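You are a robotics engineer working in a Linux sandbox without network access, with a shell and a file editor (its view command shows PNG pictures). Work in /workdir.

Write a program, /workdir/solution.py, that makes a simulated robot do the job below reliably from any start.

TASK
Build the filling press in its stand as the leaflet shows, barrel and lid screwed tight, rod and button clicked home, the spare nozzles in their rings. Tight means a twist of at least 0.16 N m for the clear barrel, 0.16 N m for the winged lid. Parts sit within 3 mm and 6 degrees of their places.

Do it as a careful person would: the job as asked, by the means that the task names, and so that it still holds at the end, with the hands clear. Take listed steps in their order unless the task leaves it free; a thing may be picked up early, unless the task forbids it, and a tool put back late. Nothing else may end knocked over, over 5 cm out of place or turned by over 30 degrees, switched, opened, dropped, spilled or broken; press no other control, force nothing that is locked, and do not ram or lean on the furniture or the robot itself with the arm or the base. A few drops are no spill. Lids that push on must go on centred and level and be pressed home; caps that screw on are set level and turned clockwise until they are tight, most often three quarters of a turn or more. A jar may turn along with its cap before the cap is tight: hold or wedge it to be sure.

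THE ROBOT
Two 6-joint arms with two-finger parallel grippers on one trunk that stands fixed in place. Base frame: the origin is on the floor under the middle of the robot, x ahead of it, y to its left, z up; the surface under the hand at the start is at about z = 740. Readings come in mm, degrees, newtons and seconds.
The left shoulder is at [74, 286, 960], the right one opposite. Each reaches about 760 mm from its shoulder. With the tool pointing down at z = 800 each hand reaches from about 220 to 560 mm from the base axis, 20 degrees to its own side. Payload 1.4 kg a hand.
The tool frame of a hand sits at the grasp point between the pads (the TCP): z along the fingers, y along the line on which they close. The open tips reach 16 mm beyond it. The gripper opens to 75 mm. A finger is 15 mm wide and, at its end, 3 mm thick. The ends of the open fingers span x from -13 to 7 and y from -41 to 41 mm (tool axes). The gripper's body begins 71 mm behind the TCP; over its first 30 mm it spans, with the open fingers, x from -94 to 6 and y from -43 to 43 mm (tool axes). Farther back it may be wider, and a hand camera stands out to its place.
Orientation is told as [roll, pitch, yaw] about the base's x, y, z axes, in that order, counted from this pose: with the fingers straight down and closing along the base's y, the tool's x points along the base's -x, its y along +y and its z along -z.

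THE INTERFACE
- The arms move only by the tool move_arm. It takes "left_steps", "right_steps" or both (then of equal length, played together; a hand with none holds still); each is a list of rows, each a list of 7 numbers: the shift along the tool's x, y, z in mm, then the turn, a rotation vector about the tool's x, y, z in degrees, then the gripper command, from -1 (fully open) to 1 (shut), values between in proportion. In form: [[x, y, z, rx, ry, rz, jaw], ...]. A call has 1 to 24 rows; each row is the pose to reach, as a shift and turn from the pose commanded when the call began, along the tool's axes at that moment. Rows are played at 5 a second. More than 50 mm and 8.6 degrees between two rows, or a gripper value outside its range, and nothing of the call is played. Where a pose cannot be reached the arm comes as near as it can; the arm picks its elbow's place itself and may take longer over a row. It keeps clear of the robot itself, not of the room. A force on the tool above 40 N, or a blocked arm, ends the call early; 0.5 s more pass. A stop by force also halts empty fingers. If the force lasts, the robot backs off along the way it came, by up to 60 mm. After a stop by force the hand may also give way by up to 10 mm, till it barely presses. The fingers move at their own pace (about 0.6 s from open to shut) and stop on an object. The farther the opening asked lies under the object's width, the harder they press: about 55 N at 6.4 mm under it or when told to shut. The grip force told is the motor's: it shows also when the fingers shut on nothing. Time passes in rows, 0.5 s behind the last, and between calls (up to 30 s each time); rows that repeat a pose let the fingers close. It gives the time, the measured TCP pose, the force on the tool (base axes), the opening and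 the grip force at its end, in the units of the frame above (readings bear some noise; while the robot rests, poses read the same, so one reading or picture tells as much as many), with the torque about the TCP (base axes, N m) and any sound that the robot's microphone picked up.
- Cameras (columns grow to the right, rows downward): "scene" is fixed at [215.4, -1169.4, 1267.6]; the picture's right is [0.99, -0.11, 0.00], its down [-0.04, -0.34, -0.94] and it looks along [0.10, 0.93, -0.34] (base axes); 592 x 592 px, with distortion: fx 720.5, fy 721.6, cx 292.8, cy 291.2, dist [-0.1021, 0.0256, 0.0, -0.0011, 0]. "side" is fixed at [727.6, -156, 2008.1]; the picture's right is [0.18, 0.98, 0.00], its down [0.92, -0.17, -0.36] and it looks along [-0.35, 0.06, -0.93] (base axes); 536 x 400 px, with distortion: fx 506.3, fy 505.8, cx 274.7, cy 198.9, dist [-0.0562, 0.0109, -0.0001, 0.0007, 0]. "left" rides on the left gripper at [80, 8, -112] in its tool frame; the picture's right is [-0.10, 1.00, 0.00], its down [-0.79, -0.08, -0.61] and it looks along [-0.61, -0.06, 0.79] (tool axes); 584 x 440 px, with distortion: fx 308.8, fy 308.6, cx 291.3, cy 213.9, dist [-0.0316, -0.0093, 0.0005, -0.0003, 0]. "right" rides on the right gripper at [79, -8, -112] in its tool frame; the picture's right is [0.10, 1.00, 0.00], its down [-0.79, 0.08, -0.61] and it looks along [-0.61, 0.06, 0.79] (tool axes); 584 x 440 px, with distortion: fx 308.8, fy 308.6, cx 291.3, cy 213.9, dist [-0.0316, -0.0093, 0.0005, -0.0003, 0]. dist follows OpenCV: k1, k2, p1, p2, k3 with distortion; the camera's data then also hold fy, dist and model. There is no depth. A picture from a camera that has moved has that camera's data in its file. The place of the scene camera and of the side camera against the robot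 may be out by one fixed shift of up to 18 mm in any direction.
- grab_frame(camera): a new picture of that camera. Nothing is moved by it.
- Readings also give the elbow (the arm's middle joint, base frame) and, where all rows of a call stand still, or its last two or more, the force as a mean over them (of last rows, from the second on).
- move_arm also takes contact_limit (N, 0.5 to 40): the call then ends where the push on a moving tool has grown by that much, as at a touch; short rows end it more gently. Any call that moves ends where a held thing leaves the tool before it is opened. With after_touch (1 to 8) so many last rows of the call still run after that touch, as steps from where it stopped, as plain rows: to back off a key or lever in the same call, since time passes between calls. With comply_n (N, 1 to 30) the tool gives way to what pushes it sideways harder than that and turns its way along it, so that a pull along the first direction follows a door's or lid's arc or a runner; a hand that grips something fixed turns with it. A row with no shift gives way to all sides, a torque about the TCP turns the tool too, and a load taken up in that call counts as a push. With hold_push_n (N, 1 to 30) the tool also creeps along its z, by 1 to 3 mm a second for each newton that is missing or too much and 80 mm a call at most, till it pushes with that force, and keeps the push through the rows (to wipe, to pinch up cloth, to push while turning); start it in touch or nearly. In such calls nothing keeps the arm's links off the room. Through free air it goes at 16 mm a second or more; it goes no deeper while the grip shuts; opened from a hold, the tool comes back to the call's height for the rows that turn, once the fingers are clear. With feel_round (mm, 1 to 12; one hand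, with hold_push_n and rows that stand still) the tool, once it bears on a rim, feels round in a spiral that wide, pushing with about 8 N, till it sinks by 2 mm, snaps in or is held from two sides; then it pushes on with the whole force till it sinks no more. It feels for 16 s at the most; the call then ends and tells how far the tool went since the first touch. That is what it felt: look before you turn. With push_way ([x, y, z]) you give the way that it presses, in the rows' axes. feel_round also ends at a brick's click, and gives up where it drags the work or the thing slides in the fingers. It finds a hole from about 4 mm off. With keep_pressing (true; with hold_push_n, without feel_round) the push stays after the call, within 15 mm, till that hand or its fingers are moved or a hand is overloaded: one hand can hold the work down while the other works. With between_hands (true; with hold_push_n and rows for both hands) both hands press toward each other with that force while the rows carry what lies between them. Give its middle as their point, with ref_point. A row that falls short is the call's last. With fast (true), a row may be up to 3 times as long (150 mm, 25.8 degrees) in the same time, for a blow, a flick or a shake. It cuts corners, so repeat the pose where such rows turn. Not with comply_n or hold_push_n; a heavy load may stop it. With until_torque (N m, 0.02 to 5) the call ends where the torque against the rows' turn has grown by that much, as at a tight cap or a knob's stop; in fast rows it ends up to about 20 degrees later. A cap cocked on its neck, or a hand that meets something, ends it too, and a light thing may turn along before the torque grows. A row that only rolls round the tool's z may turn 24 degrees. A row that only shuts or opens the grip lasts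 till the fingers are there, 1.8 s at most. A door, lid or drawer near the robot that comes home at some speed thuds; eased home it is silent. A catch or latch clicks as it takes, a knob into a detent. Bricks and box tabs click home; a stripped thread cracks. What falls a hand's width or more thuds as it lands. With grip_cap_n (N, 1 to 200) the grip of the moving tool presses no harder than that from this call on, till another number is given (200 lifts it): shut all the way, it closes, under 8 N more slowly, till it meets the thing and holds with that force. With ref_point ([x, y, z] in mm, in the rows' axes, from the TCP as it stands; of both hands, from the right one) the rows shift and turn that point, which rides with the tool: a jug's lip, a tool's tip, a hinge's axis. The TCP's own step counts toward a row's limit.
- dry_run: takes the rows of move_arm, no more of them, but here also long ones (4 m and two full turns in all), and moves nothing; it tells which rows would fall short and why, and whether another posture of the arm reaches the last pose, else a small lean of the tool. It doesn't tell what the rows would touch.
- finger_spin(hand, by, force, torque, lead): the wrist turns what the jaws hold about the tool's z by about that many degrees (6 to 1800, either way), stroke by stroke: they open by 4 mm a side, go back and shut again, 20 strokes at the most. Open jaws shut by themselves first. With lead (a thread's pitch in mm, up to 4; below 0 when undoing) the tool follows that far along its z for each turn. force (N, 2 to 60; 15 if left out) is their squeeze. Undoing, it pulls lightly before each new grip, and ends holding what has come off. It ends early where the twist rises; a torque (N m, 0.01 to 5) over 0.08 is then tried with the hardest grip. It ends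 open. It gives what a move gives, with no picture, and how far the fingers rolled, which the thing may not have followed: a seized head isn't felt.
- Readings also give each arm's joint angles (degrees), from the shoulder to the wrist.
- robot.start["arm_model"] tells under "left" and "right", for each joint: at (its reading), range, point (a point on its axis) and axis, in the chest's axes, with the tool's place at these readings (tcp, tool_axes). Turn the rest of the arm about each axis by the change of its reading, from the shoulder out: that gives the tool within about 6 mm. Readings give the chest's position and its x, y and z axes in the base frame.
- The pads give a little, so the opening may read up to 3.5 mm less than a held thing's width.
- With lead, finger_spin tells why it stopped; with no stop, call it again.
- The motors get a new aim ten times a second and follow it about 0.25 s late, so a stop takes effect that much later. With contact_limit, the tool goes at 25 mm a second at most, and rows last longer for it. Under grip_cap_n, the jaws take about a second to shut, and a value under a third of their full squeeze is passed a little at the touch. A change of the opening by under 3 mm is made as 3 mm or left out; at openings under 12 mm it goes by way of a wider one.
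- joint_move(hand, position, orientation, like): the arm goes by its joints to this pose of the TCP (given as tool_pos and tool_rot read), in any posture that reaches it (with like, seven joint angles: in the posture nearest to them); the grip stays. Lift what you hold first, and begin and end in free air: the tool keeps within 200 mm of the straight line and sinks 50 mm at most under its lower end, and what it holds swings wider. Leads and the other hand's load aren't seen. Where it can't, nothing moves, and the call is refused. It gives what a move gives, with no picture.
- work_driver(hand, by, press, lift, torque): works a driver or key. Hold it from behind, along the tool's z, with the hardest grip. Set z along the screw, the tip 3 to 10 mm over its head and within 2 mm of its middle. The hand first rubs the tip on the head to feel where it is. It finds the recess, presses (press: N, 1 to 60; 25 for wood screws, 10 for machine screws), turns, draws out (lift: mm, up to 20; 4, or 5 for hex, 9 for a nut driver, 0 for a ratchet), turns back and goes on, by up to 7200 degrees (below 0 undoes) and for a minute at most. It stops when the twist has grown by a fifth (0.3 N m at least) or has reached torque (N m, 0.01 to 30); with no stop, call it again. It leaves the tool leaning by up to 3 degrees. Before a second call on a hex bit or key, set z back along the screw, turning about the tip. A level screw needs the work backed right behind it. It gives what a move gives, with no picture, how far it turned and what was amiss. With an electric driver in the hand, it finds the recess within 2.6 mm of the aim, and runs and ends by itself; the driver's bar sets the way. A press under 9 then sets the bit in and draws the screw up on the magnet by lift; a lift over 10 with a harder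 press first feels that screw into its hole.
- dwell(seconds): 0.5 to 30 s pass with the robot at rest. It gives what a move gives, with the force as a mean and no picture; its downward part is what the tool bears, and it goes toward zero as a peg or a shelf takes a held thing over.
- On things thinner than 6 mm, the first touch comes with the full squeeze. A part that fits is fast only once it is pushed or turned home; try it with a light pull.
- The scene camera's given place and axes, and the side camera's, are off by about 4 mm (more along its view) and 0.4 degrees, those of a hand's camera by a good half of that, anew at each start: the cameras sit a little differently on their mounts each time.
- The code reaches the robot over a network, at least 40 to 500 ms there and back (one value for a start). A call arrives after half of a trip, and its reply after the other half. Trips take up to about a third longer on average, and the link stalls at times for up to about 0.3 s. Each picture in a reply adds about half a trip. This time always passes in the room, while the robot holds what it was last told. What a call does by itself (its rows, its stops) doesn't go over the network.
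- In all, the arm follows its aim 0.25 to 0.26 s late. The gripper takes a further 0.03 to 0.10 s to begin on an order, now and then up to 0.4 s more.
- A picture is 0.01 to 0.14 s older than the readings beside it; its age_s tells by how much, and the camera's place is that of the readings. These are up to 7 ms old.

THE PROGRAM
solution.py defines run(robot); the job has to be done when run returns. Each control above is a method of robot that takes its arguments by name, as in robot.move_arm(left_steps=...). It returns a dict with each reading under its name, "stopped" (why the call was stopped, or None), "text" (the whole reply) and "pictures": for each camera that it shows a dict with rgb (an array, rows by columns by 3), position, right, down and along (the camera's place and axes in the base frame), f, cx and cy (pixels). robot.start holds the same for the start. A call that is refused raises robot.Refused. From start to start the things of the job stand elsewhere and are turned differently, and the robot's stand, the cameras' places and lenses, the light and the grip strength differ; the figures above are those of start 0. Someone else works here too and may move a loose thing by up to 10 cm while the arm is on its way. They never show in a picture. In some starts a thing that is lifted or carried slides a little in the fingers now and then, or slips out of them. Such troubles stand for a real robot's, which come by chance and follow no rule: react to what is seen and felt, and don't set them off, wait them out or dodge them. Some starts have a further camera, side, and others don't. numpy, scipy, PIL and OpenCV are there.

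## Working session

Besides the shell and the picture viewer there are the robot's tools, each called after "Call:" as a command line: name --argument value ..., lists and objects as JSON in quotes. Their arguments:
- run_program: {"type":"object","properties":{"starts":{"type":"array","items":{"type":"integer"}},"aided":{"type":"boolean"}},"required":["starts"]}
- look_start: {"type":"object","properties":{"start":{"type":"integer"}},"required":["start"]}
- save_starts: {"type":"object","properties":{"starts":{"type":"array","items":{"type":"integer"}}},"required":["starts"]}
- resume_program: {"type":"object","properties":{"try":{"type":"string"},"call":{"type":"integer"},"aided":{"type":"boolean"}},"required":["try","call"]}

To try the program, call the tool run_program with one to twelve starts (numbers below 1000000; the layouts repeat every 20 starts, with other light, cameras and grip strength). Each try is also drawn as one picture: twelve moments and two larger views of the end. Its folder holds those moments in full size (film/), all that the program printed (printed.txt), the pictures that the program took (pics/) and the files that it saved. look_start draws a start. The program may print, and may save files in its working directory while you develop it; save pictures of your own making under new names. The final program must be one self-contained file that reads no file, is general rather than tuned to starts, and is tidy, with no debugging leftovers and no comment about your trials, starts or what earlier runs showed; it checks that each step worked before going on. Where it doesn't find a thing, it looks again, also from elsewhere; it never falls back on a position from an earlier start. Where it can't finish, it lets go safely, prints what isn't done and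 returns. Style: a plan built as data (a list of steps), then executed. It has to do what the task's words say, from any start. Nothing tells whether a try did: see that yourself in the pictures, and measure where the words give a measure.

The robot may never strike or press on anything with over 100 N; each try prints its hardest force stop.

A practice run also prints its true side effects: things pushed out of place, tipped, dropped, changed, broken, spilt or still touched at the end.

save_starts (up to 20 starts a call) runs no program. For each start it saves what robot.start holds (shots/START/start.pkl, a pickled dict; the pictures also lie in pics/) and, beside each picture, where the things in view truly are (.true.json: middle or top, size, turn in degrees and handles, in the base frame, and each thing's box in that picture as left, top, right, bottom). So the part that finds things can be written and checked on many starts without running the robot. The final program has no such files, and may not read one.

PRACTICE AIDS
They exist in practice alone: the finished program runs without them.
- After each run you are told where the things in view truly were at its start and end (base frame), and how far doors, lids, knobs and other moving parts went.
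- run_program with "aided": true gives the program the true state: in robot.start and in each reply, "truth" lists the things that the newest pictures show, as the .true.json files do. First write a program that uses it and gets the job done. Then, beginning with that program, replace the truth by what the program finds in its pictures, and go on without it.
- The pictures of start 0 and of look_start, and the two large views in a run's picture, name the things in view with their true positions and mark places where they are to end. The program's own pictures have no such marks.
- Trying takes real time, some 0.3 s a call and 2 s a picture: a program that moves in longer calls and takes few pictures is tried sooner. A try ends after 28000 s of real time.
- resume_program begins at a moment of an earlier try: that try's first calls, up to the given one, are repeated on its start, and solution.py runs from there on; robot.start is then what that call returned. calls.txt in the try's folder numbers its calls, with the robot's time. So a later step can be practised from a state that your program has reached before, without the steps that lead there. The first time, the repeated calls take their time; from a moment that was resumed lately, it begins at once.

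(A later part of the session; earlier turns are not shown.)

```bash
cd /workdir && cat src/g_space.py src/h_find.py
```

```text
# ---------------------------------------------------------------- keeping clear, and choosing grasps

GRIP_POINT = np.array([1.0, 0, 10])  # where a held part's axis passes between the pads
FINGER_BALLS = np.array([(x, r, z, r) for z, r, xs in ((13.5, 1.8, (-3.5, 1, 5.5)), (5, 2.6, (-8, -2, 4.5)), (-8, 4, (-17, -7, 3)),
                                                       (-22, 6.5, (-26, -12, 1)), (-38, 10, (-35, -18, -2)), (-55, 13, (-45, -24, -4)))
                         for x in xs])
BODY_BALLS = np.array([(x, y, -84, 23) for x in (-76, -44, -12) for y in (-28, 0, 28)] +
                      [(-44, 0, -120, 45), (-44, 0, -166, 48), (20, 0, -115, 18), (50, 0, -115, 18), (80, 0, -112, 28)])
BENCH = box((-300, 178), (-600, 600), (0, 895))
OTHER_ARM = {side: box((0, 420), (-s * 330, -s * 700), (960, 1400)) for side, s in SIDES.items()}
TILTS = (-75, -60, -45, -30, -15, 0, 8, 15, 22, 30, 37, 45, 52, 60, 70, 90)
REGRASP_EFFORT = 2.0
JOINT_RESERVE, JOINT_SPARE = np.array([8, 8, 2, 1.5, 9, 3]), np.array([2, 2, 8, 2, 3, 2])


def stack(poses):
    return Pose([p.pos for p in poses], [p.rot for p in poses])


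def column(points):
    """The room that the points take up, down to below the table."""
    return Hull(np.r_[points, points * [1, 1, 0]])


def hand_balls(opening, load=None):
    """Rows of centre and radius, in the tool's frame, that cover the hand and what it holds."""
    balls = [BODY_BALLS, *[(FINGER_BALLS + [0, opening / 2, 0, 0]) * [1, s, 1, 1] for s in (-1, 1)]]
    if load:
        corners, middle = load.thing.shape.corners, load.thing.shape.centre[2]
        points = np.concatenate([corners + (middle - corners[:, 2:]) * Z * k for k in (0, 0.35, 0.7)])
        balls.append(np.c_[load.pose(points), np.zeros(len(points))])
    return np.concatenate(balls)


def clearance(tools, balls, obstacles, fingertips_low=False):
    """For each of a stack of tool poses, the least distance from the obstacles and the table."""
    points = tools.pos[:, None] + balls[:, :3] @ tools.rot.transpose(0, 2, 1)
    gaps = points[..., 2] - TABLE + np.where(fingertips_low & (balls[:, 2] > -10), 30, 0)
    low, high = points.min((0, 1)) - 70, points.max((0, 1)) + 70
    for hull in obstacles:
        if (hull.corners.max(0) > low).all() and (hull.corners.min(0) < high).all():
            gaps = np.minimum(gaps, hull.distance(points))
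    return (gaps - balls[:, 3]).min(1)


def reach_effort(arm, tools, spare):
    """How awkward each of a stack of tool poses is for the joints; infinite out of reach."""
    q = inverse(arm.side, tools) - arm.calibration.joint_error(arm.side, np.array([0, 35, 70, 50, 90, 0.0]))
    margins = joint_margins(q)
    effort = 3 * np.exp(-np.maximum(margins, 0) / 6).sum(-1) + ((q[..., 4] - 90) / 50) ** 2 + (q[..., 5] / 120) ** 2
    return np.where((margins > JOINT_RESERVE + spare * JOINT_SPARE).all(-1), effort, np.inf)


def pose_effort(arm, tools, rise, balls, obstacles, spare):
    """The same with the way up from each pose, and with how near the hand comes to the obstacles."""
    effort = np.maximum(reach_effort(arm, tools, spare), reach_effort(arm, tools.shifted(Z * rise), spare))
    within = np.isfinite(effort)
    if within.any():
        gap = clearance(Pose(tools.pos[within], tools.rot[within]), balls, obstacles, fingertips_low=True)
        effort[within] += np.where(gap > 2.0 * spare, 5 * np.exp(-np.maximum(gap, 0) / 5), np.inf)
    return effort


def route(arm, goal, obstacles):
    """Joint angles to pass through on a clear way to the goal, over the things and if need be nearer to the shoulder."""
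    balls = hand_balls(arm.width, arm.load)

    def gaps(qs):
        return clearance(stack([arm.calibration.tool(arm.side, q) for q in qs]), balls, obstacles)

    def retreats(q):
        tool = arm.calibration.tool(arm.side, q)
        inward = unit((arm_base(arm.side) - tool.pos) * [1, 1, 0])
        options = [arm.reading_for(tool.shifted(Z * up + inward * back)) for up in (40, 80, 130, 180) for back in (0, 0.5 * up, -0.4 * up)]
        options += [q - [0, angle, 0, 0, 0, 0] for angle in (6, 12, 20, 30)]
        return [q] + [option for option in options if joint_margins(option).min() > 2]

    def clear(first, last, *least):
        way = [first, *arm.between(first, last, 15)]
        return (gaps(way) > np.linspace(*least, len(way))).all()

    for wanted in (25.0, 10.0):
        ends = []
        for q, gap in zip((arm.q, goal), gaps([arm.q, goal])):
            least = min(gap - 3, wanted)
            ends.append([via for via in retreats(q) if gaps([via])[0] > wanted and clear(q, via, least, least)])
        pairs = sorted(itertools.product(*ends), key=lambda p: length(p[0] - arm.q) + length(p[1] - p[0]) + length(goal - p[1]))
        for first, last in pairs:
            if clear(first, last, wanted - 3, wanted - 3):
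                return [first, last, goal]
    raise Trouble(f"the {arm.side} arm finds no clear way")


def grasp_pose(hold, spin, tilt):
    """The tool's pose on a part."""
    axes = tool_axes(spin, tilt)
    below = -min((axes @ (np.array([x, 0, 15.0]) - GRIP_POINT))[2] for x in (-5, 7))
    return Pose(Z * hold.fingertips, turn_x(180 * hold.from_below)) * Pose(Z * below - axes @ GRIP_POINT, axes)


@functools.cache
def grasp_poses(hold, spins):
    return stack([grasp_pose(hold, spin, tilt) for tilt in TILTS for spin in spins])


def upright(pose):
    return pose.axis[2] > 0.9


def end_for_end(shape, pose):
    return pose * Pose(Z * shape.high[2], turn_y(180))


def resting(shape, yaw, lean, point=np.zeros(3)):
    """The pose in which the shape touches the table, its middle over the point and its axis leaning toward the yaw."""
    rot = turn_z(yaw) @ turn_y(lean)
    return Pose([*(point - rot @ shape.centre)[:2], TABLE - (shape.corners @ rot[2]).min()], rot)


def settled(thing, pose):
    """The nearest pose in which the thing rests on the table."""
    lean = min(thing.leans, key=lambda lean: abs(angle_between(pose.axis, Z) - lean))
    yaw = bearing(pose.axis) if lean % 180 else pose.yaw + lean
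    return resting(thing.shape, yaw, lean, pose(thing.shape.centre))


@dataclass
class Load:
    thing: Thing
    hold: Hold
    pose: Pose  # in the tool's frame


@dataclass
class Site:
    """Where a part is taken from or brought to."""
    pose: Pose
    rise: float = 50.0    # how far the hand comes and goes straight up
    touching: tuple = ()  # things that the fingers may come close to
    play: float = 20.0    # how much wider than the part the fingers open
    lean_effort: float = 0.5
    turn_step: int = 15   # the part may come there turned by any multiple of this


@dataclass
class Grasp:
    arm: Arm
    hold: Hold
    pose: Pose  # of the tool, in the part's frame
    site: Site


class Space:
    """What stands on the table, and how the hands get at it."""

    def __init__(self, things, arms):
        self.things, self.arms, self.rooms = things, arms, {}
        self.leaflets, self.known_table = [], None
        self.beyond = box((0, 1000), (-1000, 1000), (0, TABLE + 120))

    def note_table(self):
        """The table is known wherever a thing of the kit has stood. To the left of that, other people's things may stand."""
        points = [t.pose(t.shape.corners) for t in self.things.values() if t.pose]
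        self.known_table = column(np.concatenate(points + ([self.known_table.corners] if self.known_table else [])))
        self.beyond = box((0, 1000), (self.known_table.corners[:, 1].max() + 45, 1000), (0, TABLE + 110))

    def room(self, thing):
        if self.rooms.get(thing, [None])[0] is not thing.pose:
            self.rooms[thing] = thing.pose, [column(thing.pose(solid.corners)) for solid in thing.shape.solids]
        return self.rooms[thing][1]

    def obstacles(self, arm=None, without=()):
        hulls = [BENCH, self.beyond, *self.leaflets] + [h for t in self.things.values() if t.pose and t not in without for h in self.room(t)]
        return hulls + [OTHER_ARM[arm.side]] if arm else hulls

    def efforts(self, arm, thing, hold, tools, site, spare=True):
        """How awkward each of a stack of tool poses at the site is; spare leaves room for what a closer look may change."""
        balls = hand_balls(min(hold.width + site.play, OPEN))
        effort = pose_effort(arm, tools, site.rise, balls, self.obstacles(arm, (thing, *site.touching)), spare)
        lean = np.degrees(np.arccos(np.clip(-tools.rot[:, 2, 2], -1, 1)))
        blind = bool(site.touching) & (tools.rot[:, 2, 0] > 0.2)  # leaning this way, the load hides its hole from the camera
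        return effort + site.lean_effort * (lean / 30) ** 2 + hold.effort + 4 * blind

    def grasps(self, thing, site):
        """For each arm, hold and tilt: the least effort of such a grasp at the site, and that grasp."""
        efforts, grasps = [], []
        for arm, hold in itertools.product(self.arms.values(), thing.holds):
            spins = hold.spins if abs(site.pose.axis[2]) > 0.9 else (0, 180)
            poses = grasp_poses(hold, spins)
            effort = self.efforts(arm, thing, hold, site.pose * poses, site).reshape(len(TILTS), -1)
            efforts += list(effort.min(1))
            grasps += [Grasp(arm, hold, Pose(poses.pos[k], poses.rot[k]), site)
                       for k in effort.argmin(1) + np.arange(len(TILTS)) * len(spins)]
        return np.array(efforts), grasps

    def free_spots(self, thing):
        """Points where the table is known to be there and bare, with room for the thing."""
        points = grid(400, 25) + [450, 0, TABLE]
        points = points[self.known_table.distance(points - Z * 50) < -10]
        gaps = np.min([hull.distance(points - Z * 50) for hull in self.obstacles(without=[thing])], 0)
        spots = []
        for k in np.argsort(-gaps)[:(gaps > thing.shape.high[0] + 18).sum()]:
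            if all(length(points[k] - spot) > 55 for spot, _ in spots):
                spots.append((points[k], gaps[k]))
        return spots

    def waysides(self, thing):
        """Sites where the thing can be put down for a new grasp, upright or lying."""
        sites = []
        for k, (spot, gap) in enumerate(self.free_spots(thing)):
            if thing.stands_well:
                sites.append(Site(resting(thing.shape, 37 * k, 0, spot), turn_step=thing.period or 15))
            if thing.lies_well and gap > thing.shape.radius + 10:
                lean = next(lean for lean in thing.leans if lean % 180)
                sites += [Site(resting(thing.shape, 37 * k + yaw, lean, spot)) for yaw in (0, 120, 240)]
        return sites

    def next_carry(self, thing, goal):
        """The grasp and the destination of the first carry on the easiest way to the goal, if there is a way."""
        ends = [thing.pose] if thing.top_known else [thing.pose, end_for_end(thing.shape, thing.pose)]
        takes = [self.grasps(thing, Site(pose)) for pose in ends]
        take = np.array([efforts for efforts, _ in takes])
        sites, leave = [goal], self.grasps(thing, goal)[0][None]
        onward = leave
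        if (take + leave).min() > leave.min() + REGRASP_EFFORT:
            sites += self.waysides(thing)
            leave = np.array([self.grasps(thing, site)[0] for site in sites])
            for _ in range(2):
                remaining = (leave + onward.min(0)).min(1) + REGRASP_EFFORT
                onward = leave + np.r_[0, remaining[1:]][:, None]
        total = take + onward.min(0)
        if np.isinf(total.min()):
            return None
        end, kind = np.unravel_index(total.argmin(), total.shape)
        return takes[end][1][kind], sites[onward[:, kind].argmin()]

    def placing(self, arm, site):
        """The best tool pose that has the arm's load at the site, and its effort."""
        thing, pose = arm.load.thing, arm.load.pose
        if upright(site.pose):
            turns = range(0, 360, site.turn_step)
        else:
            turns = [-bearing(pose.rot[1, [1, 0]] * [1, -1]) + half for half in (0, 180)]
        tools = [site.pose * Pose(rot=turn_z(turn)) * pose.inverse for turn in turns]
        efforts = self.efforts(arm, thing, arm.load.hold, stack(tools), site, spare=False)
        return tools[efforts.argmin()], efforts.min()

    def best_stroke(self, thing, site, firm):
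        """The grasp in which a seated part can well be turned clockwise; firm asks for its first hold."""
        spins, best = tuple(range(0, 360, 15)), (0, None)
        for arm, hold in itertools.product(self.arms.values(), thing.holds):
            efforts = self.efforts(arm, thing, hold, site.pose * grasp_poses(hold, spins), site).reshape(len(TILTS), -1)
            for (tilt, effort), spin in itertools.product(zip(TILTS, efforts), hold.spins):
                ahead = effort[(spin // 15 - np.arange(4 if firm else 13)) % len(spins)]
                ahead = ahead[np.cumprod(np.isfinite(ahead)) > 0]
                merit = (1 / (6 + ahead[1:] + 100 * firm * hold.effort)).sum() * (1 if arm.parked else 1.3)
                if merit > best[0] and 0 <= tilt:
                    best = merit, Grasp(arm, hold, grasp_pose(hold, spin, tilt), site)
        return best[1]


# ---------------------------------------------------------------- finding things on the table

class EdgeMap:
    """The edges of several views, laid on level planes over the table. A level edge shows sharply on the plane at its height."""
    CORNER, CELL, CELLS = np.array([140.0, -440.0, TABLE]), 2.0, (360, 480)
    LOWEST, LAYER, LAYERS = -18.0, 3.0, 45
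    COARSE = 8

    def __init__(self, views):
        rows, columns = (np.arange(n // self.COARSE) * self.COARSE + (self.COARSE - 1) / 2 for n in self.CELLS)
        plane = self.CORNER + self.CELL * (rows[:, None, None] * X + columns[:, None] * Y)
        sums = np.zeros((self.LAYERS, *self.CELLS, 3), np.float32)
        for view in views:
            image = self.level_edges(view)
            nearness = np.clip((620 - np.linalg.norm(plane - view.camera.pos, axis=2)) / 200, 0, 1)
            for k, total in enumerate(sums):
                coarse = np.dstack([view.project(plane + Z * (self.LOWEST + k * self.LAYER)), nearness]).astype(np.float32)
                fine = cv2.resize(coarse, self.CELLS[::-1])
                total += cv2.remap(image, np.ascontiguousarray(fine[..., :2]), None, cv2.INTER_LINEAR) * fine[..., 2:]
        self.spectra = fft2((sums[..., 0] + 1j * sums[..., 1]) / (sums[..., 2] + 0.5))

    @staticmethod
    def level_edges(view):
        """For each pixel the twofold heading that its edge would have if it were level, and whether the pixel counts."""
        lines = cv2.GaussianBlur(view.lines, (0, 0), 0.8)
        strength, angle = np.hypot(lines[..., 0], lines[..., 1]), np.arctan2(lines[..., 1], lines[..., 0]) / 2
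        x, y = np.meshgrid(*((np.arange(n) - c) / f for n, c, f in zip(view.size, view.middle, view.focal)))
        normals = np.dstack([np.cos(angle), np.sin(angle), -x * np.cos(angle) - y * np.sin(angle)]) @ view.camera.rot.T
        heading = 2 * np.arctan2(normals[..., 1], normals[..., 0])
        image = np.dstack([strength * np.cos(heading), strength * np.sin(heading), np.ones_like(x)])
        return (image * view.uncovered()[..., None]).astype(np.float32)

    def scores(self, shape, pose, lifts):
        """How well the shape's upper edges fit when it is moved to each cell, and lifted by each number of layers."""
        edges = shape.visible_edges(pose, Z * 5000)
        points, ways = pose(edges[:, :3]), edges[:, 3:] @ pose.rot.T
        level = abs(ways[:, 2]) < 0.6
        points, marks = points[level], -np.exp(2j * np.arctan2(ways[level, 1], ways[level, 0])) / level.sum()
        layers = np.round((points[:, 2] - TABLE - self.LOWEST) / self.LAYER).astype(int)
        cells = np.round(points[:, :2] / self.CELL).astype(int)
        total = np.zeros((len(lifts), *self.CELLS), np.complex64)
        for layer in np.unique(layers[layers + max(lifts) < self.LAYERS]):
            pattern = np.zeros(self.CELLS, np.complex64)
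            np.add.at(pattern, tuple(cells[layers == layer].T), marks[layers == layer])
            total += self.spectra[layer + np.array(lifts)] * fft2(pattern).conj()
        return ifft2(total).real

    def candidates(self, shape, poses, count, lifts):
        """The best places for a shape that rests in one of the poses, which are given over the origin."""
        best, which = np.full(self.CELLS, -1, np.float32), np.zeros(self.CELLS, int)
        for k, pose in enumerate(poses):
            for j, scores in enumerate(self.scores(shape, pose, lifts)):
                which[scores > best] = k * len(lifts) + j
                best = np.maximum(best, scores)
        peaks = np.argwhere(best == cv2.dilate(best, np.ones((11, 11))))
        found = []
        for cell in peaks[np.argsort(-best[tuple(peaks.T)])[:count]]:
            k, j = divmod(which[tuple(cell)], len(lifts))
            found.append(poses[k].shifted([*(self.CORNER[:2] + cell * self.CELL), lifts[j] * self.LAYER]))
        return found


def rest_poses(thing, lean):
    period = 360 if lean % 180 else thing.period
    count = max(1, round(period * thing.shape.radius / 280))
    return [resting(thing.shape, yaw, lean) for yaw in np.arange(count) * period / count]


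def best_views(point, views, count=10):
    """The nearest of the views in which the hand leaves the point in sight."""
    def shown(view):
        return view.shows(view.project(point), 10) and not any(
            shape.hides(pose.inverse(point[None]), pose.inverse(view.camera.pos))[0] for shape, pose in view.blockers)
    return sorted(filter(shown, views), key=lambda view: length(view.camera.pos - point))[:count]


def has_colour(thing, pose, views, blockers=()):
    seen = []
    for view in views:
        edges = shown_edges(thing.shape, pose, view, blockers)
        if len(edges) >= 8:
            mask = np.zeros(view.rgb.shape[:2], np.uint8)
            cv2.fillConvexPoly(mask, cv2.convexHull(view.project(pose(edges[:, :3])).astype(np.int32)), 1)
            pixels = view.tone[mask > 0] + 1
            seen.append(np.median(pixels / pixels.sum(1, keepdims=True), 0))
    return bool(seen) and length(np.median(seen, 0) - thing.colour) < 0.11


def leaning_sheets(points):
    """The room behind each leaflet that the points show."""
    high, sheets = points[points[:, 2] > TABLE + 60], []
    groups = connected_components(distance_matrix(high, high) < 70)[1] if len(high) else []
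    for group in np.nonzero(np.bincount(groups) >= 20)[0]:
        x, y, z = high[groups == group].T
        rows, weight = np.c_[np.ones(len(x)), y, z], np.ones(len(x))
        for _ in range(6):
            plane = np.linalg.lstsq(rows * weight[:, None], x * weight, rcond=None)[0]
            weight = 1 / np.hypot(1, (rows @ plane - x) / 3)
        sheets.append(Hull([(plane @ [1, side, height] + depth, side, height) for depth in (-5, 250)
                            for side in (y.min() - 30, y.max() + 30) for height in (TABLE - 60, z.max() + 40)]))
    return sheets
```

```bash
cd /workdir && cat src/i_scene.py x_job.py x_resume.py x_e1.py ed.py showv.py surv.py lay.py
```

```text
# ---------------------------------------------------------------- looking at the table

# Poses of the left hand for looking over the table (x, y, z, heading, tilt, roll); the right hand's are their mirror images.
SURVEY = [(310, 240, 990, 0, 0, 0), (400, 240, 980, -10, 12, 0), (470, 210, 960, -10, 30, 20), (400, 290, 950, -45, 30, 0),
          (280, 320, 980, -85, 0, 0), (280, 120, 980, -100, 10, 0), (320, 50, 970, 0, 8, 0), (420, 40, 960, -10, 20, -30),
          (470, 20, 960, -5, 40, 25), (370, 60, 1000, 25, 28, 0), (280, 140, 970, 60, 5, 0), (360, 200, 1080, -15, 45, -35)]
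SURVEY_MIDDLE = 35.0


class Scene:
    """The arms, and what their cameras have shown of the things on the table."""

    def __init__(self, robot):
        self.things, self.calibration = kit(), Calibration(robot.start)
        self.arms = {side: Arm(robot, side, self.calibration) for side in SIDES}
        self.space = Space(self.things, self.arms)
        self.stand, self.overview = self.things["stand"], []
        self.seated, self.brought = {}, {}  # in the stand's frame: the parts that are in their holes, and that were let go there

    def park(self, arm):
        if not arm.parked:
            arm.play(route(arm, PARKED[arm.side], self.space.obstacles(arm)), pace=45)

    def travel(self, arm, tool):
        for other in self.arms.values():
            if other is not arm:
                self.park(other)
        arm.play(route(arm, arm.reading_for(tool), self.space.obstacles(arm)))

    def look_from(self, places):
        """A picture from each pair of side and tool pose that is in reach and clear of the things."""
        views = []
        for side, tool in places:
            arm = self.arms[side]
            tools = stack([tool.shifted(Z * up) for up in (0, 30, 60)])
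            fine = clearance(tools, hand_balls(OPEN, arm.load), self.space.obstacles(arm)) > 30
            fine &= joint_margins(arm.reading_for(tool)).min() > 1
            if fine.any():
                arm.opening = arm.opening if arm.load else OPEN
                self.travel(arm, tool.shifted(Z * 30 * fine.argmax()))
                views.append(arm.look())
        return views

    def survey(self):
        """Photographs the table, works out where the arms truly are and finds all the things."""
        for arm in self.arms.values():
            arm.aim = PARKED[arm.side]
            arm.take_aim()
        views = self.overview = self.look_from([
            (side, Pose([x, SURVEY_MIDDLE + s * y, z], tool_axes(s * heading, tilt) @ turn_z(s * roll)))
            for side, s in SIDES.items() for x, y, z, heading, tilt, roll in SURVEY])
        log("survey", len(views), survey=views)
        points = self.calibration.adjust_to_pictures(views)
        points = views[0].camera.inverse(points)
        marks, things = {}, list(self.things.values())
        for group, lifts in ((things[:4], range(-6, 3)), (things[4:], (-1, 0, 1))):
            edge_map = EdgeMap(views)
            for thing in group:
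                seen = self.find(thing, views, edge_map, lifts, 0.65)
                if seen and thing.shape is not ROD:
                    marks[thing] = self.calibration.add_landmark(thing.shape, thing.pose, seen, best_views(seen.pos, views))
            self.calibration.adjust_to_landmarks()
            self.calibration.update(views)
            for thing, mark in marks.items():
                thing.pose = mark.pose
            self.space.leaflets = leaning_sheets(views[0].camera(points))
        for thing in things:
            if not thing.pose:
                self.locate(thing, np.array([400, SURVEY_MIDDLE, TABLE]))
        self.space.note_table()

    def blockers(self, thing, pose):
        """The things that may hide parts of this one."""
        own = (thing, *self.seated) if thing is self.stand else (thing,)
        return [(t.shape, t.pose) for t in self.things.values() if t.pose and t not in own and length(t.pose.pos - pose.pos) < 260]

    def outer_shape(self, thing, without=None):
        """The stand is seen together with the parts that are in it."""
        if thing is not self.stand:
            return thing.shape
        return Group([(STAND, Pose())] + [(t.shape, seat) for t, seat in self.seated.items() if t.pose and t is not without])

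    def trial_poses(self, thing, edge_map, lifts):
        """Free places on the table where the thing seems to be."""
        count = 4 if thing.shape.radius > 80 else 25
        trials = [pose for lean in thing.leans for pose in edge_map.candidates(thing.shape, rest_poses(thing, lean), count, lifts)]
        others = [t for t in self.things.values() if t.pose and t is not thing and t not in self.seated]
        taken = self.space.leaflets + [hull for t in others for hull in self.space.room(t)]
        return [pose for pose in trials if all(hull.distance(pose(thing.shape.centre) * [1, 1, 0] + Z * TABLE) > 3 for hull in taken)]

    def perches(self, thing):
        """Poses off the table in which the thing may be: the rod in the block, and any part about its seat."""
        feet, block = [], self.things["block"].pose
        if thing.shape is ROD and block:
            feet += [block * Pose(ROD_HOLE * [end, 1, 1]) for end in (1, -1)]
        if thing in self.brought:
            feet += [self.stand.pose * self.brought[thing].shifted(Z * up) for up in (0, 6, 12)]
        leans = [np.eye(3)] + [rotation(turn_z(a)[:, 0] * 6) for a in range(0, 360, 45)]
        return [foot * Pose(Z * 14, lean) * Pose(-Z * 14) for foot in feet for lean in leans]

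    def agreement(self, thing, pose, views, lean_leeway):
        """How well the views show the thing at about this pose, and the pose that fits them best."""
        shape, near, blockers = self.outer_shape(thing), best_views(pose(thing.shape.centre), views, 8), self.blockers(thing, pose)
        if len(near) < 2 or not has_colour(thing, pose, near, blockers):
            return 0.0, pose
        fit = fit_shape(shape, pose, near, (4, 4, 3, lean_leeway, lean_leeway, 4), blockers=blockers)
        if fit.match < 0.4:
            return fit.match, fit.pose
        singles = [fit_shape(shape, fit.pose, [view], (1, 1, 1, 0.2, 0.2, 1), blockers=blockers, reach=3) for view in near]
        return sum(f.match * f.count for f in singles) / max(sum(f.count for f in singles), 1), fit.pose

    def find(self, thing, views, edge_map, lifts, least):
        """Notes where the thing rests, if the views show it well enough, and gives the pose that it seems to have in them."""
        best, seen, all_ = least, None, []
        for on_table, poses in ((True, self.trial_poses(thing, edge_map, lifts)), (False, self.perches(thing))):
            for pose in poses:
                match, pose = self.agreement(thing, pose, views, 0.3 if on_table else 3)
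                if on_table:
                    match -= 0.04 * (abs(angle_between(pose.axis, Z) - thing.leans[0]) > 5) + 0.15 * (thing.shape is ROD)
                all_.append(match)
                if match > best:
                    best, seen, found = match, pose, settled(thing, pose) if on_table else pose
        if seen:
            thing.pose, thing.top_known = found, thing.shape is not BARREL
        log("  find", thing.name, np.sort(all_)[::-1][:3], seen and (thing.pose(thing.shape.centre), round(angle_between(seen.axis, Z))), SPY.tr(thing.name))
        return seen

    def locate(self, thing, point):
        """Looks for a thing that is not where it was: first round that point, then over the whole table."""
        for chosen, least in ((best_views(point * [1, 1, 0] + Z * TABLE, self.overview, 6), 0.68), (self.overview, 0.62)):
            views = self.look_from([(v.side, self.calibration.tool(v.side, v.q)) for v in self.overview if v in chosen])
            log("  locate", thing.name, len(views), survey=views)
            if self.find(thing, views, EdgeMap(views), (-1, 0, 1), least):
                self.space.note_table()
                return
        raise Trouble(f"the {thing.name} is nowhere to be seen")

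    # ------------------------------------------------------------ measuring from close by

    def measure(self, thing, view, leeway=3.0, turns=(0,), without=None):
        """The pose of a thing at rest as this view shows it, or None if it isn't about where it was."""
        shape, middle = self.outer_shape(thing, without), thing.pose(thing.shape.centre)
        blockers = self.blockers(thing, thing.pose) + ([(without.shape, without.pose)] if without else [])
        poses = [thing.pose.turned_about(middle, turn_z(turn)) for turn in turns]
        fit = search_shape(shape, poses, view, (leeway, leeway, 2 if thing is self.stand else 1.2, 0.2, 0.2, 3), blockers=blockers)
        log("  measure", thing.name, round(fit.match, 2), fit.count, thing.pose.step_to(fit.pose), view=view, items=[(shape, fit.pose)])
        if fit.match < 0.55 or fit.count < 40:
            return None
        thing.pose = thing.pose.moved(thing.pose.step_to(fit.pose) * [1, 1, 0, 0, 0, 1])
        return fit.pose

    def measure_stand(self, view, without=None):
        pose = self.measure(self.stand, view, 2.5, without=without) or self.measure(self.stand, view, 5, range(-14, 15, 2), without)
        if not pose:
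            self.locate(self.stand, self.stand.pose.pos)
        for thing, seat in self.seated.items():
            thing.pose = thing.pose and self.stand.pose * seat
        if not pose:
            raise Trouble("the stand was not seen where it had been")
        return pose

    def measure_load(self, arm, view):
        """Finds the part between the fingers, where it may have slid."""
        load, tool = arm.load, arm.tool
        if not arm.holding:
            raise Trouble(f"the {load.thing.name} is not in the fingers as it should be")

        def search(turns, leeway):
            poses = [(tool * load.pose).turned_about(tool(GRIP_POINT), rotation(tool.rot[:, 1] * turn)) for turn in turns]
            return search_shape(load.thing.shape, poses, view, leeway, tool.rot)

        fit = near = search((0,), (1.5, 1, 1.5, 0.5, 2, 1))
        if fit.match < 0.7:
            wider = search(range(-30, 31, 3), (5, 1, 5, 1, 3, 1.5))
            log("   wider", round(wider.match, 2), round(near.match, 2), load.pose.step_to(tool.inverse * wider.pose))
            fit = wider if wider.match > max(fit.match + 0.12, 0.6) else fit
        log("  in hand", round(fit.match, 2), fit.count, load.pose.step_to(tool.inverse * fit.pose), view=view, items=[(load.thing.shape, fit.pose)])
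        if fit.match > 0.4:
            load.pose = tool.inverse * fit.pose


import pickle, time, traceback
np.set_printoptions(linewidth=200,suppress=True,precision=2)
NAMES={'press stand':'stand','drying block':'block','nozzle ring':'ring','clear barrel':'barrel','plunger rod':'rod','winged lid':'lid','thumb button':'button','piston':'piston','green nozzle':'green nozzle','pink nozzle':'pink nozzle','yellow nozzle':'yellow nozzle'}
def tpose(t):
    P=Pose([*t['centre'][:2],t['foot_top_z'][0]],turn_z(t['yaw']))
    if t['name']=='press stand': P=P*Pose([10,0,0])
    if t['tilt']>45:
        h={'clear barrel':100}.get(t['name'],38)
        P=Pose(t['centre'],turn_z(t['yaw'])@turn_y(t['tilt']))*Pose([0,0,-h/2])
    return P
LIMIT=1900
class Spy:
    def __init__(self,robot):
        global SPY; SPY=self
        self.robot=robot; self.start=robot.start; self.Refused=robot.Refused; self.truth={}; self.calls=0; self.see(robot.start)
    def see(self,r):
        for t in r.get('truth',[]) or []: self.truth[NAMES.get(t['name'],t['name'])]=t
    def __getattr__(self,n):
        f=getattr(self.robot,n)
        def g(**k):
            if self.calls>LIMIT: raise SystemError('too many calls')
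            r=f(**k); self.calls+=1
            if n=='grab_frame': self.see(r)
            else:
                for l in r.get('text','').split('\n'):
                    if l and not l.startswith(('left_','right_','time_s','chest','left joints','right joints')): log('   >>',l[:200])
            return r
        return g
    def tr(self,n):
        t=self.truth.get(n); return t and (t['centre'],t['foot_top_z'],t['yaw'],t['tilt'])
LOG=open('log.txt','w')
def packv(view): return (view.side,view.q,(view.camera.pos,view.camera.rot),[(p.pos,p.rot) for s,p in view.blockers[:3]],dict(f=view.focal[0],fy=view.focal[1],cx=view.middle[0],cy=view.middle[1],dist=view.lens),cv2.imencode('.png',view.rgb)[1])
def log(*a,view=None,items=(),survey=None):
    print(SPY.calls,*a,file=LOG,flush=True)
    snapshot()
    if survey is not None: pickle.dump(([packv(v) for v in survey],SPY.start if a[0]=='survey' else None,dict(SPY.truth)),open(f's{SPY.calls}.pkl','wb'))
    if view is not None:
        pickle.dump((a[:2],view.side,view.q,(view.camera.pos,view.camera.rot),[(p.pos,p.rot) for s,p in view.blockers[:3]],dict(f=view.focal[0],fy=view.focal[1],cx=view.middle[0],cy=view.middle[1],dist=view.lens),
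            cv2.imencode('.png',view.rgb)[1],[([k for k,v in globals().items() if v is s][0],p.pos,p.rot) for g,gp in items for s,p in ([(m,gp*mp) for m,mp in g.members] if isinstance(g,Group) else [(g,gp)])],dict(SPY.truth)),open(f'v{SPY.calls}_{a[0].split()[-1]}_{a[1] if isinstance(a[1],str) else ""}.pkl'.replace(' ','-'),'wb'))
def report(arm, seat, tag=''):
    part = arm.loaded_tool() * arm.load.pose
    d = seat.inverse * part
    w = arm.exerted(part.pos,-Z*3)
    log(f'   {tag} at', d.pos.round(1), 'lean', rotation_vector(turn_onto(Z, d.axis))[:2].round(1), 'yaw %.1f' % wrap(d.yaw, arm.load.thing.period or 15), 'F', w[:3].round(1))
JOB=None
_init=Job.__init__
def _i(self,robot):
    global JOB; _init(self,robot); JOB=self
Job.__init__=_i
def pp(p): return p and (p.pos,p.rot)
def snapshot():
    j=JOB
    if j is None or j.space.known_table is None: return
    pickle.dump(dict(values=j.calibration.values,mounts={s:pp(m) for s,m in j.calibration.mounts.items()},poses={n:pp(t.pose) for n,t in j.things.items()},seated={t.name:pp(p) for t,p in j.seated.items()},brought={t.name:pp(p) for t,p in j.brought.items()},to_do=list(j.to_do),top=j.things['barrel'].top_known,
        arms={s:(a.aim,a.opening,a.load and (a.load.thing.name,a.load.thing.holds.index(a.load.hold),pp(a.load.pose))) for s,a in j.arms.items()},leaflets=[h.corners for h in j.space.leaflets],table=j.space.known_table.corners[j.space.known_table.hull.vertices],truth=SPY.truth),open(f'st{SPY.calls}.pkl','wb'))
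_run=run
def run(robot):
    t0=time.time()
    try: _run(Spy(robot))
    except Exception as e: log(traceback.format_exc()); print('CRASH',repr(e))
    print('calls',SPY.calls,'real',round(time.time()-t0),'cpu',round(time.process_time()))
import glob,os
def restore(robot,run,call,rebuild=False):
    """Job as it was in runs/<run> after that call"""
    d='/workdir/runs/'+run; V,start,T=pickle.load(open(sorted(glob.glob(d+'/s[0-9]*.pkl'),key=lambda f:int(os.path.basename(f)[1:-4]))[0] if not os.path.exists(d+'/origin') else open(d+'/origin').read(),'rb'))
    open('origin','w').write(open(d+'/origin').read() if os.path.exists(d+'/origin') else sorted(glob.glob(d+'/s[0-9]*.pkl'),key=lambda f:int(os.path.basename(f)[1:-4]))[0])
    V=[View(dict(pic,rgb=cv2.imdecode(png,1)),side,q,Pose(*cam),[(s,Pose(*p)) for s,p in zip([PALM,FINGERS[-1],FINGERS[1]],bl)]) for side,q,cam,bl,pic,png in V]
    spy=Spy(robot); now=spy.start; spy.start=start; j=Job(spy); spy.calls=call; spy.truth.update(T)
    for a in j.arms.values():
        if f'{a.side}_tool_pos' in now: a.note(now)
    P=lambda p:p and Pose(*p)
    if rebuild:
        lf,ta=j.look_from,Arm.take_aim; j.look_from=lambda places:V; Arm.take_aim=lambda s:None; j.survey(); del j.look_from; Arm.take_aim=ta
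        for a in j.arms.values(): a.aim=a.q
        return j
    S=pickle.load(open(f'{d}/st{call}.pkl','rb')); j.calibration.values=S['values']; j.overview=V; j.calibration.update(V); spy.truth.update(S['truth'])
    for n,p in S['poses'].items(): j.things[n].pose=P(p)
    j.seated.update({j.things[n]:P(p) for n,p in S['seated'].items()})
    j.brought.update({j.things[n]:P(p) for n,p in S['brought'].items()}); j.to_do=S['to_do']; j.things['barrel'].top_known=S['top']
    for s,(aim,op,load) in S['arms'].items():
        a=j.arms[s]; a.aim,a.opening=aim,op
        if f'{s}_tool_pos' not in now: a.note(spy.dwell(seconds=0.5))
        if load: t=j.things[load[0]]; a.load=Load(t,t.holds[load[1]],P(load[2]))
    j.space.leaflets=[Hull(c) for c in S['leaflets']]; j.space.known_table=Hull(S['table']); j.space.note_table()
    return j
def go_on(j,n=99):
    try:
        j.to_do=j.to_do[:n]; j.work(); j.stand_clear(); print('done',SPY.calls)
    except Exception as e: log(traceback.format_exc()); print('FAILED',repr(e),SPY.calls)
def run(robot):
    j=restore(robot,'021_start0',189,rebuild=True)
    for a in j.arms.values():
        a.note(robot.dwell(seconds=0.5)); a.aim=a.q
    a=j.arms['right']; a.opening=0; a.take_aim(); b=j.arms['left']
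    tag,side,q,cam,bl,pic,png,items,truth=pickle.load(open('/workdir/runs/021_start0/v189_hand_.pkl','rb'))
    t=j.things['barrel']; t.pose=None
    a.load=Load(t,t.holds[0],a.tool.inverse*Pose(*items[0][1:]))
    log(a.load.pose.pos,a.load.pose.rot)
    rng=np.random.default_rng(0)
    def sweep(end):
        best=None
        for _ in range(6000):
            ta=Pose([rng.uniform(300,450),rng.uniform(-120,60),rng.uniform(950,1050)],tool_axes(rng.uniform(-60,120),rng.uniform(0,90))@turn_z(rng.uniform(-110,110)))
            if joint_margins(a.reading_for(ta)).min()<6: continue
            P=ta*a.load.pose; c=P([0,0,end]); out=P.axis*(1 if end>50 else -1)
            w=unit(np.cross(out,rng.normal(size=3)))
            zb=rotation(out*12)@w
            yb=out*rng.choice([-1,1]); rot=np.c_[np.cross(yb,zb),yb,zb]
            tb=Pose(c-rot@[62,8,-35],rot)
            if joint_margins(b.reading_for(tb)).min()<6 or tb.pos[2]<930: continue
            A=hand_balls(41); B=hand_balls(0); pa,pb=ta(A[:,:3]),tb(B[:,:3])
            g=(distance_matrix(pa,pb)-A[:,3:]-B[:,3]).min()
            if min(pa[:,2].min(),pb[:,2].min())<900: continue
            if best is None or g>best[0]: best=g,ta,tb
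        return best
    for end in (4,96):
        g,ta,tb=sweep(end); log(end,g,ta.pos,tb.pos)
        if g<8: continue
        a.play([a.reading_for(a.tool.shifted(Z*120))]) if a.tool.pos[2]<900 else None
        a.play([a.reading_for(ta)]); b.opening=0
        b.play([b.reading_for(tb.shifted(-tb.axis*90))]); b.settle_at(tb,1.5)
        log('  look',str(end),view=b.look())
        b.move_to(tb.shifted(-tb.axis*90)); b.play([PARKED['left']])
def edit(p,*pairs):
    p='/workdir/'+p; s=open(p).read()
    for a,b in pairs:
        assert a in s,(p,a[:60]); s=s.replace(a,b)
    open(p,'w').write(s)
def between(p,a,b,new):
    p='/workdir/'+p; s=open(p).read(); i=s.index(a); j=s.index(b,i) if b else len(s); open(p,'w').write(s[:i]+new+s[j:])
from dev import *
def loadv(f):
    tag,side,q,cam,bl,pic,png,items,truth=pickle.load(open(f,'rb'))
    pic['rgb']=cv2.imdecode(png,1); v=View(pic,side,q,Pose(*cam),[(s,Pose(*p)) for s,p in zip([PALM,FINGERS[-1],FINGERS[1]],bl)])
    return v,[(globals()[n],Pose(p,r)) for n,p,r in items],truth
if __name__=='__main__':
    d=sys.argv[1]; full=sys.argv[2]=='f'; ims=[]
    for k in sys.argv[3:]:
        for f in sorted(glob.glob(f'runs/{d}/v{k}*.pkl' if '_' in k else f'runs/{d}/v{k}_*.pkl'))[:1]:
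            v,items,_=loadv(f); im=fitto(overlay(v,items,scale=2 if full else 3,crop=not full,pad=30),440 if full else 330,330)
            c=np.zeros((330,440 if full else 330,3),np.uint8); c[:im.shape[0],:im.shape[1]]=im[:330,:c.shape[1]]; cv2.putText(c,os.path.basename(f)[:-4],(3,12),0,.45,(255,255,255)); ims.append(c)
    n=3 if full else 4
    while len(ims)%n and len(ims)>n: ims.append(ims[0]*0)
    cv2.imwrite('v/s.png',np.vstack([np.hstack(ims[i:i+n]) for i in range(0,len(ims),n)]))
from dev import *
import json,time
NAMES={'press stand':'stand','drying block':'block','nozzle ring':'ring','clear barrel':'barrel','plunger rod':'rod','winged lid':'lid','thumb button':'button','piston':'piston','green nozzle':'green nozzle','pink nozzle':'pink nozzle','yellow nozzle':'yellow nozzle'}
def rawsurvey(d):
    if os.path.exists(d+'/log.pkl'):
        start,log=pickle.load(open(d+'/log.pkl','rb')); T={}
        for r in [start]+[g for *_,g in log]:
            for t in r.get('truth',[]): T[NAMES.get(t['name'],t['name'])]=t
        R=[(s,inverse(s,read_pose(o,s)),g['pictures'][s]) for s,aim,o1,o,g in log]
    else: R,start,T=pickle.load(open(d+'/survey.pkl','rb'))
    if not T:
        for f in glob.glob(f"shots/{int(d.split('start')[1])%20}/pics/*.true.json"):
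            j=json.load(open(f)); j=j.get('things',j) if isinstance(j,dict) else j
            for t in j: T[NAMES.get(t['name'],t['name'])]=t
    cal=Calibration(start)
    return cal,[View(p,s,q,cal.camera(s,q)[0],gripper_shapes(cal.tool(s,q),75)) for s,q,p in R],T
def loadsurvey(d):
    cal,V,T=rawsurvey(d); f=d+'/cal2.pkl'
    if os.path.exists(f):
        cal.values,cal.information,cams,pts=pickle.load(open(f,'rb')); cal.prior=cal.values
        for v,c in zip(V,cams): v.move_to(Pose(*c))
    else:
        pts=cal.adjust_to_pictures(V); pickle.dump((cal.values,cal.information,[(v.camera.pos,v.camera.rot) for v in V],pts),open(f,'wb'))
    return cal,V,T,pts
def tmid(t): return np.array(t['centre'],float)+(turn_z(t['yaw'])@[10,0,0] if 'stand' in t['name'] else 0)
DIRS=[f'runs/012_start{k}' for k in range(10)]+['runs/015_start0','runs/020_start1','runs/020_start5']
def lying(shape,lean):
    p=Pose(rot=turn_y(lean)); pts=p(np.concatenate([s.corners for s in shape.solids])); c=p(shape.centre)
    return p.shifted([-c[0],-c[1],TABLE-pts[:,2].min()])
def yaws(p,period,step): return [p.turned_about(Z*0,turn_z(a)) for a in np.arange(0,period,step)]
def unpack(p):
    side,q,cam,bl,pic,png=p; pic=dict(pic,rgb=cv2.imdecode(png,1))
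    return View(pic,side,q,Pose(*cam),[(s,Pose(*p)) for s,p in zip([PALM,FINGERS[-1],FINGERS[1]],bl)])
def loads(run,call):
    V,start,T=pickle.load(open(f'runs/{run}/s{call}.pkl','rb')); return [unpack(v) for v in V],start,T
def crop(v,point,r=45,size=300):
    c=v.project(point); k=r*v.focal[0]/length(v.camera.pos-point)
    im=cv2.getRectSubPix(v.rgb,(int(2*k),int(2*k)),tuple(c.tolist()))[...,::-1]
    return cv2.rotate(cv2.resize((255*(im/255.)**.7).astype(np.uint8),(size,size),interpolation=cv2.INTER_CUBIC),cv2.ROTATE_180)
from surv import *
def truth(k):
    T={}
    for f in glob.glob(f"shots/{k}/pics/*.true.json"):
        j=json.load(open(f)); j=j.get('things',j) if isinstance(j,dict) else j
        for t in j: T[NAMES.get(t['name'],t['name'])]=t
    return T
if __name__=='__main__':
    ims=[]
    for k in range(20):
        T=truth(k); im=np.full((330,400,3),255,np.uint8)
        px=lambda p:(np.array([200-p[1]/2.4+10,345-(p[0]-130)/2.3])).astype(int)
        for n,t in T.items():
            c=np.array(t['centre'],float); s=t.get('size',[20,20,20])
            col={'green nozzle':(0,160,0),'pink nozzle':(200,100,255),'yellow nozzle':(0,200,220),'ring':(0,80,220),'lid':(0,0,200),'button':(0,120,255),'piston':(120,0,120),'barrel':(200,150,0),'stand':(40,90,140),'block':(60,120,170),'rod':(0,0,0)}.get(n,(150,150,150))
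            if n=='barrel': s=[100,41]
            pts=np.array([px(c+turn_z(t['yaw'])@[a*s[0]/2,b*s[1]/2,0]) for a,b in((1,1),(1,-1),(-1,-1),(-1,1))])
            cv2.polylines(im,[pts],True,col,2 if col!=(150,150,150) else 1)
            if n=='stand': cv2.circle(im,tuple(px(c+turn_z(t['yaw'])@[-41,0,0]).tolist()),9,col,1)
            if t.get('tilt',0)>20 and n!='barrel' and col!=(150,150,150): cv2.putText(im,str(round(t['tilt'])),tuple(px(c).tolist()),0,.4,(0,0,0))
        for s in (1,-1): cv2.circle(im,tuple(px([150,300*s]).tolist()),4,(0,0,0),-1)
        cv2.putText(im,str(k),(3,14),0,.5,(0,0,0)); cv2.rectangle(im,(0,0),(399,329),(0,0,0))
        ims.append(im)
    cv2.imwrite('v/lay.png',np.vstack([np.hstack(ims[i:i+5]) for i in range(0,20,5)]))
    print(truth(2)['yellow nozzle'],truth(2)['leaflet'],truth(2)['barrel'])
```

```bash
cd /workdir && ls runs | tail -12; grep -n "=====\|TROUBLE\|takes" runs/029_start0/log.txt | head -30 | cut -c1-150
```

```text
021_start5
022_start5
023_start5
024_start5
025_start5
026_start0
027_start5
028_start0
029_start0
029_start3
029_start5
029_start6
13:75 ===== set_in green nozzle
24:101 ===== set_in pink nozzle
35:124 ===== set_in ring
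49:152 ===== set_in yellow nozzle
60:177 ===== set_in barrel
79:225 ===== try_thread lid
104:271   thread takes True ([442.0, -88.0, 843.0], [793.0, 893.0], 93.0, 0)
107:275 TROUBLE the right arm did not get there: stopped in row 12 (right hand): the force on the tool passed its limit at 40 N (the readings are from
113:279 TROUBLE the right arm did not get there: stopped in row 6 (right hand): the force on the tool passed its limit at 46 N (the readings are from 
127:289 ===== screw_tight barrel
201:386 TROUBLE the stand is nowhere to be seen
280:488 TROUBLE the stand is nowhere to be seen
359:590 TROUBLE the stand is nowhere to be seen
438:692 TROUBLE the stand is nowhere to be seen
517:794 TROUBLE the stand is nowhere to be seen
596:896 TROUBLE the stand is nowhere to be seen
```

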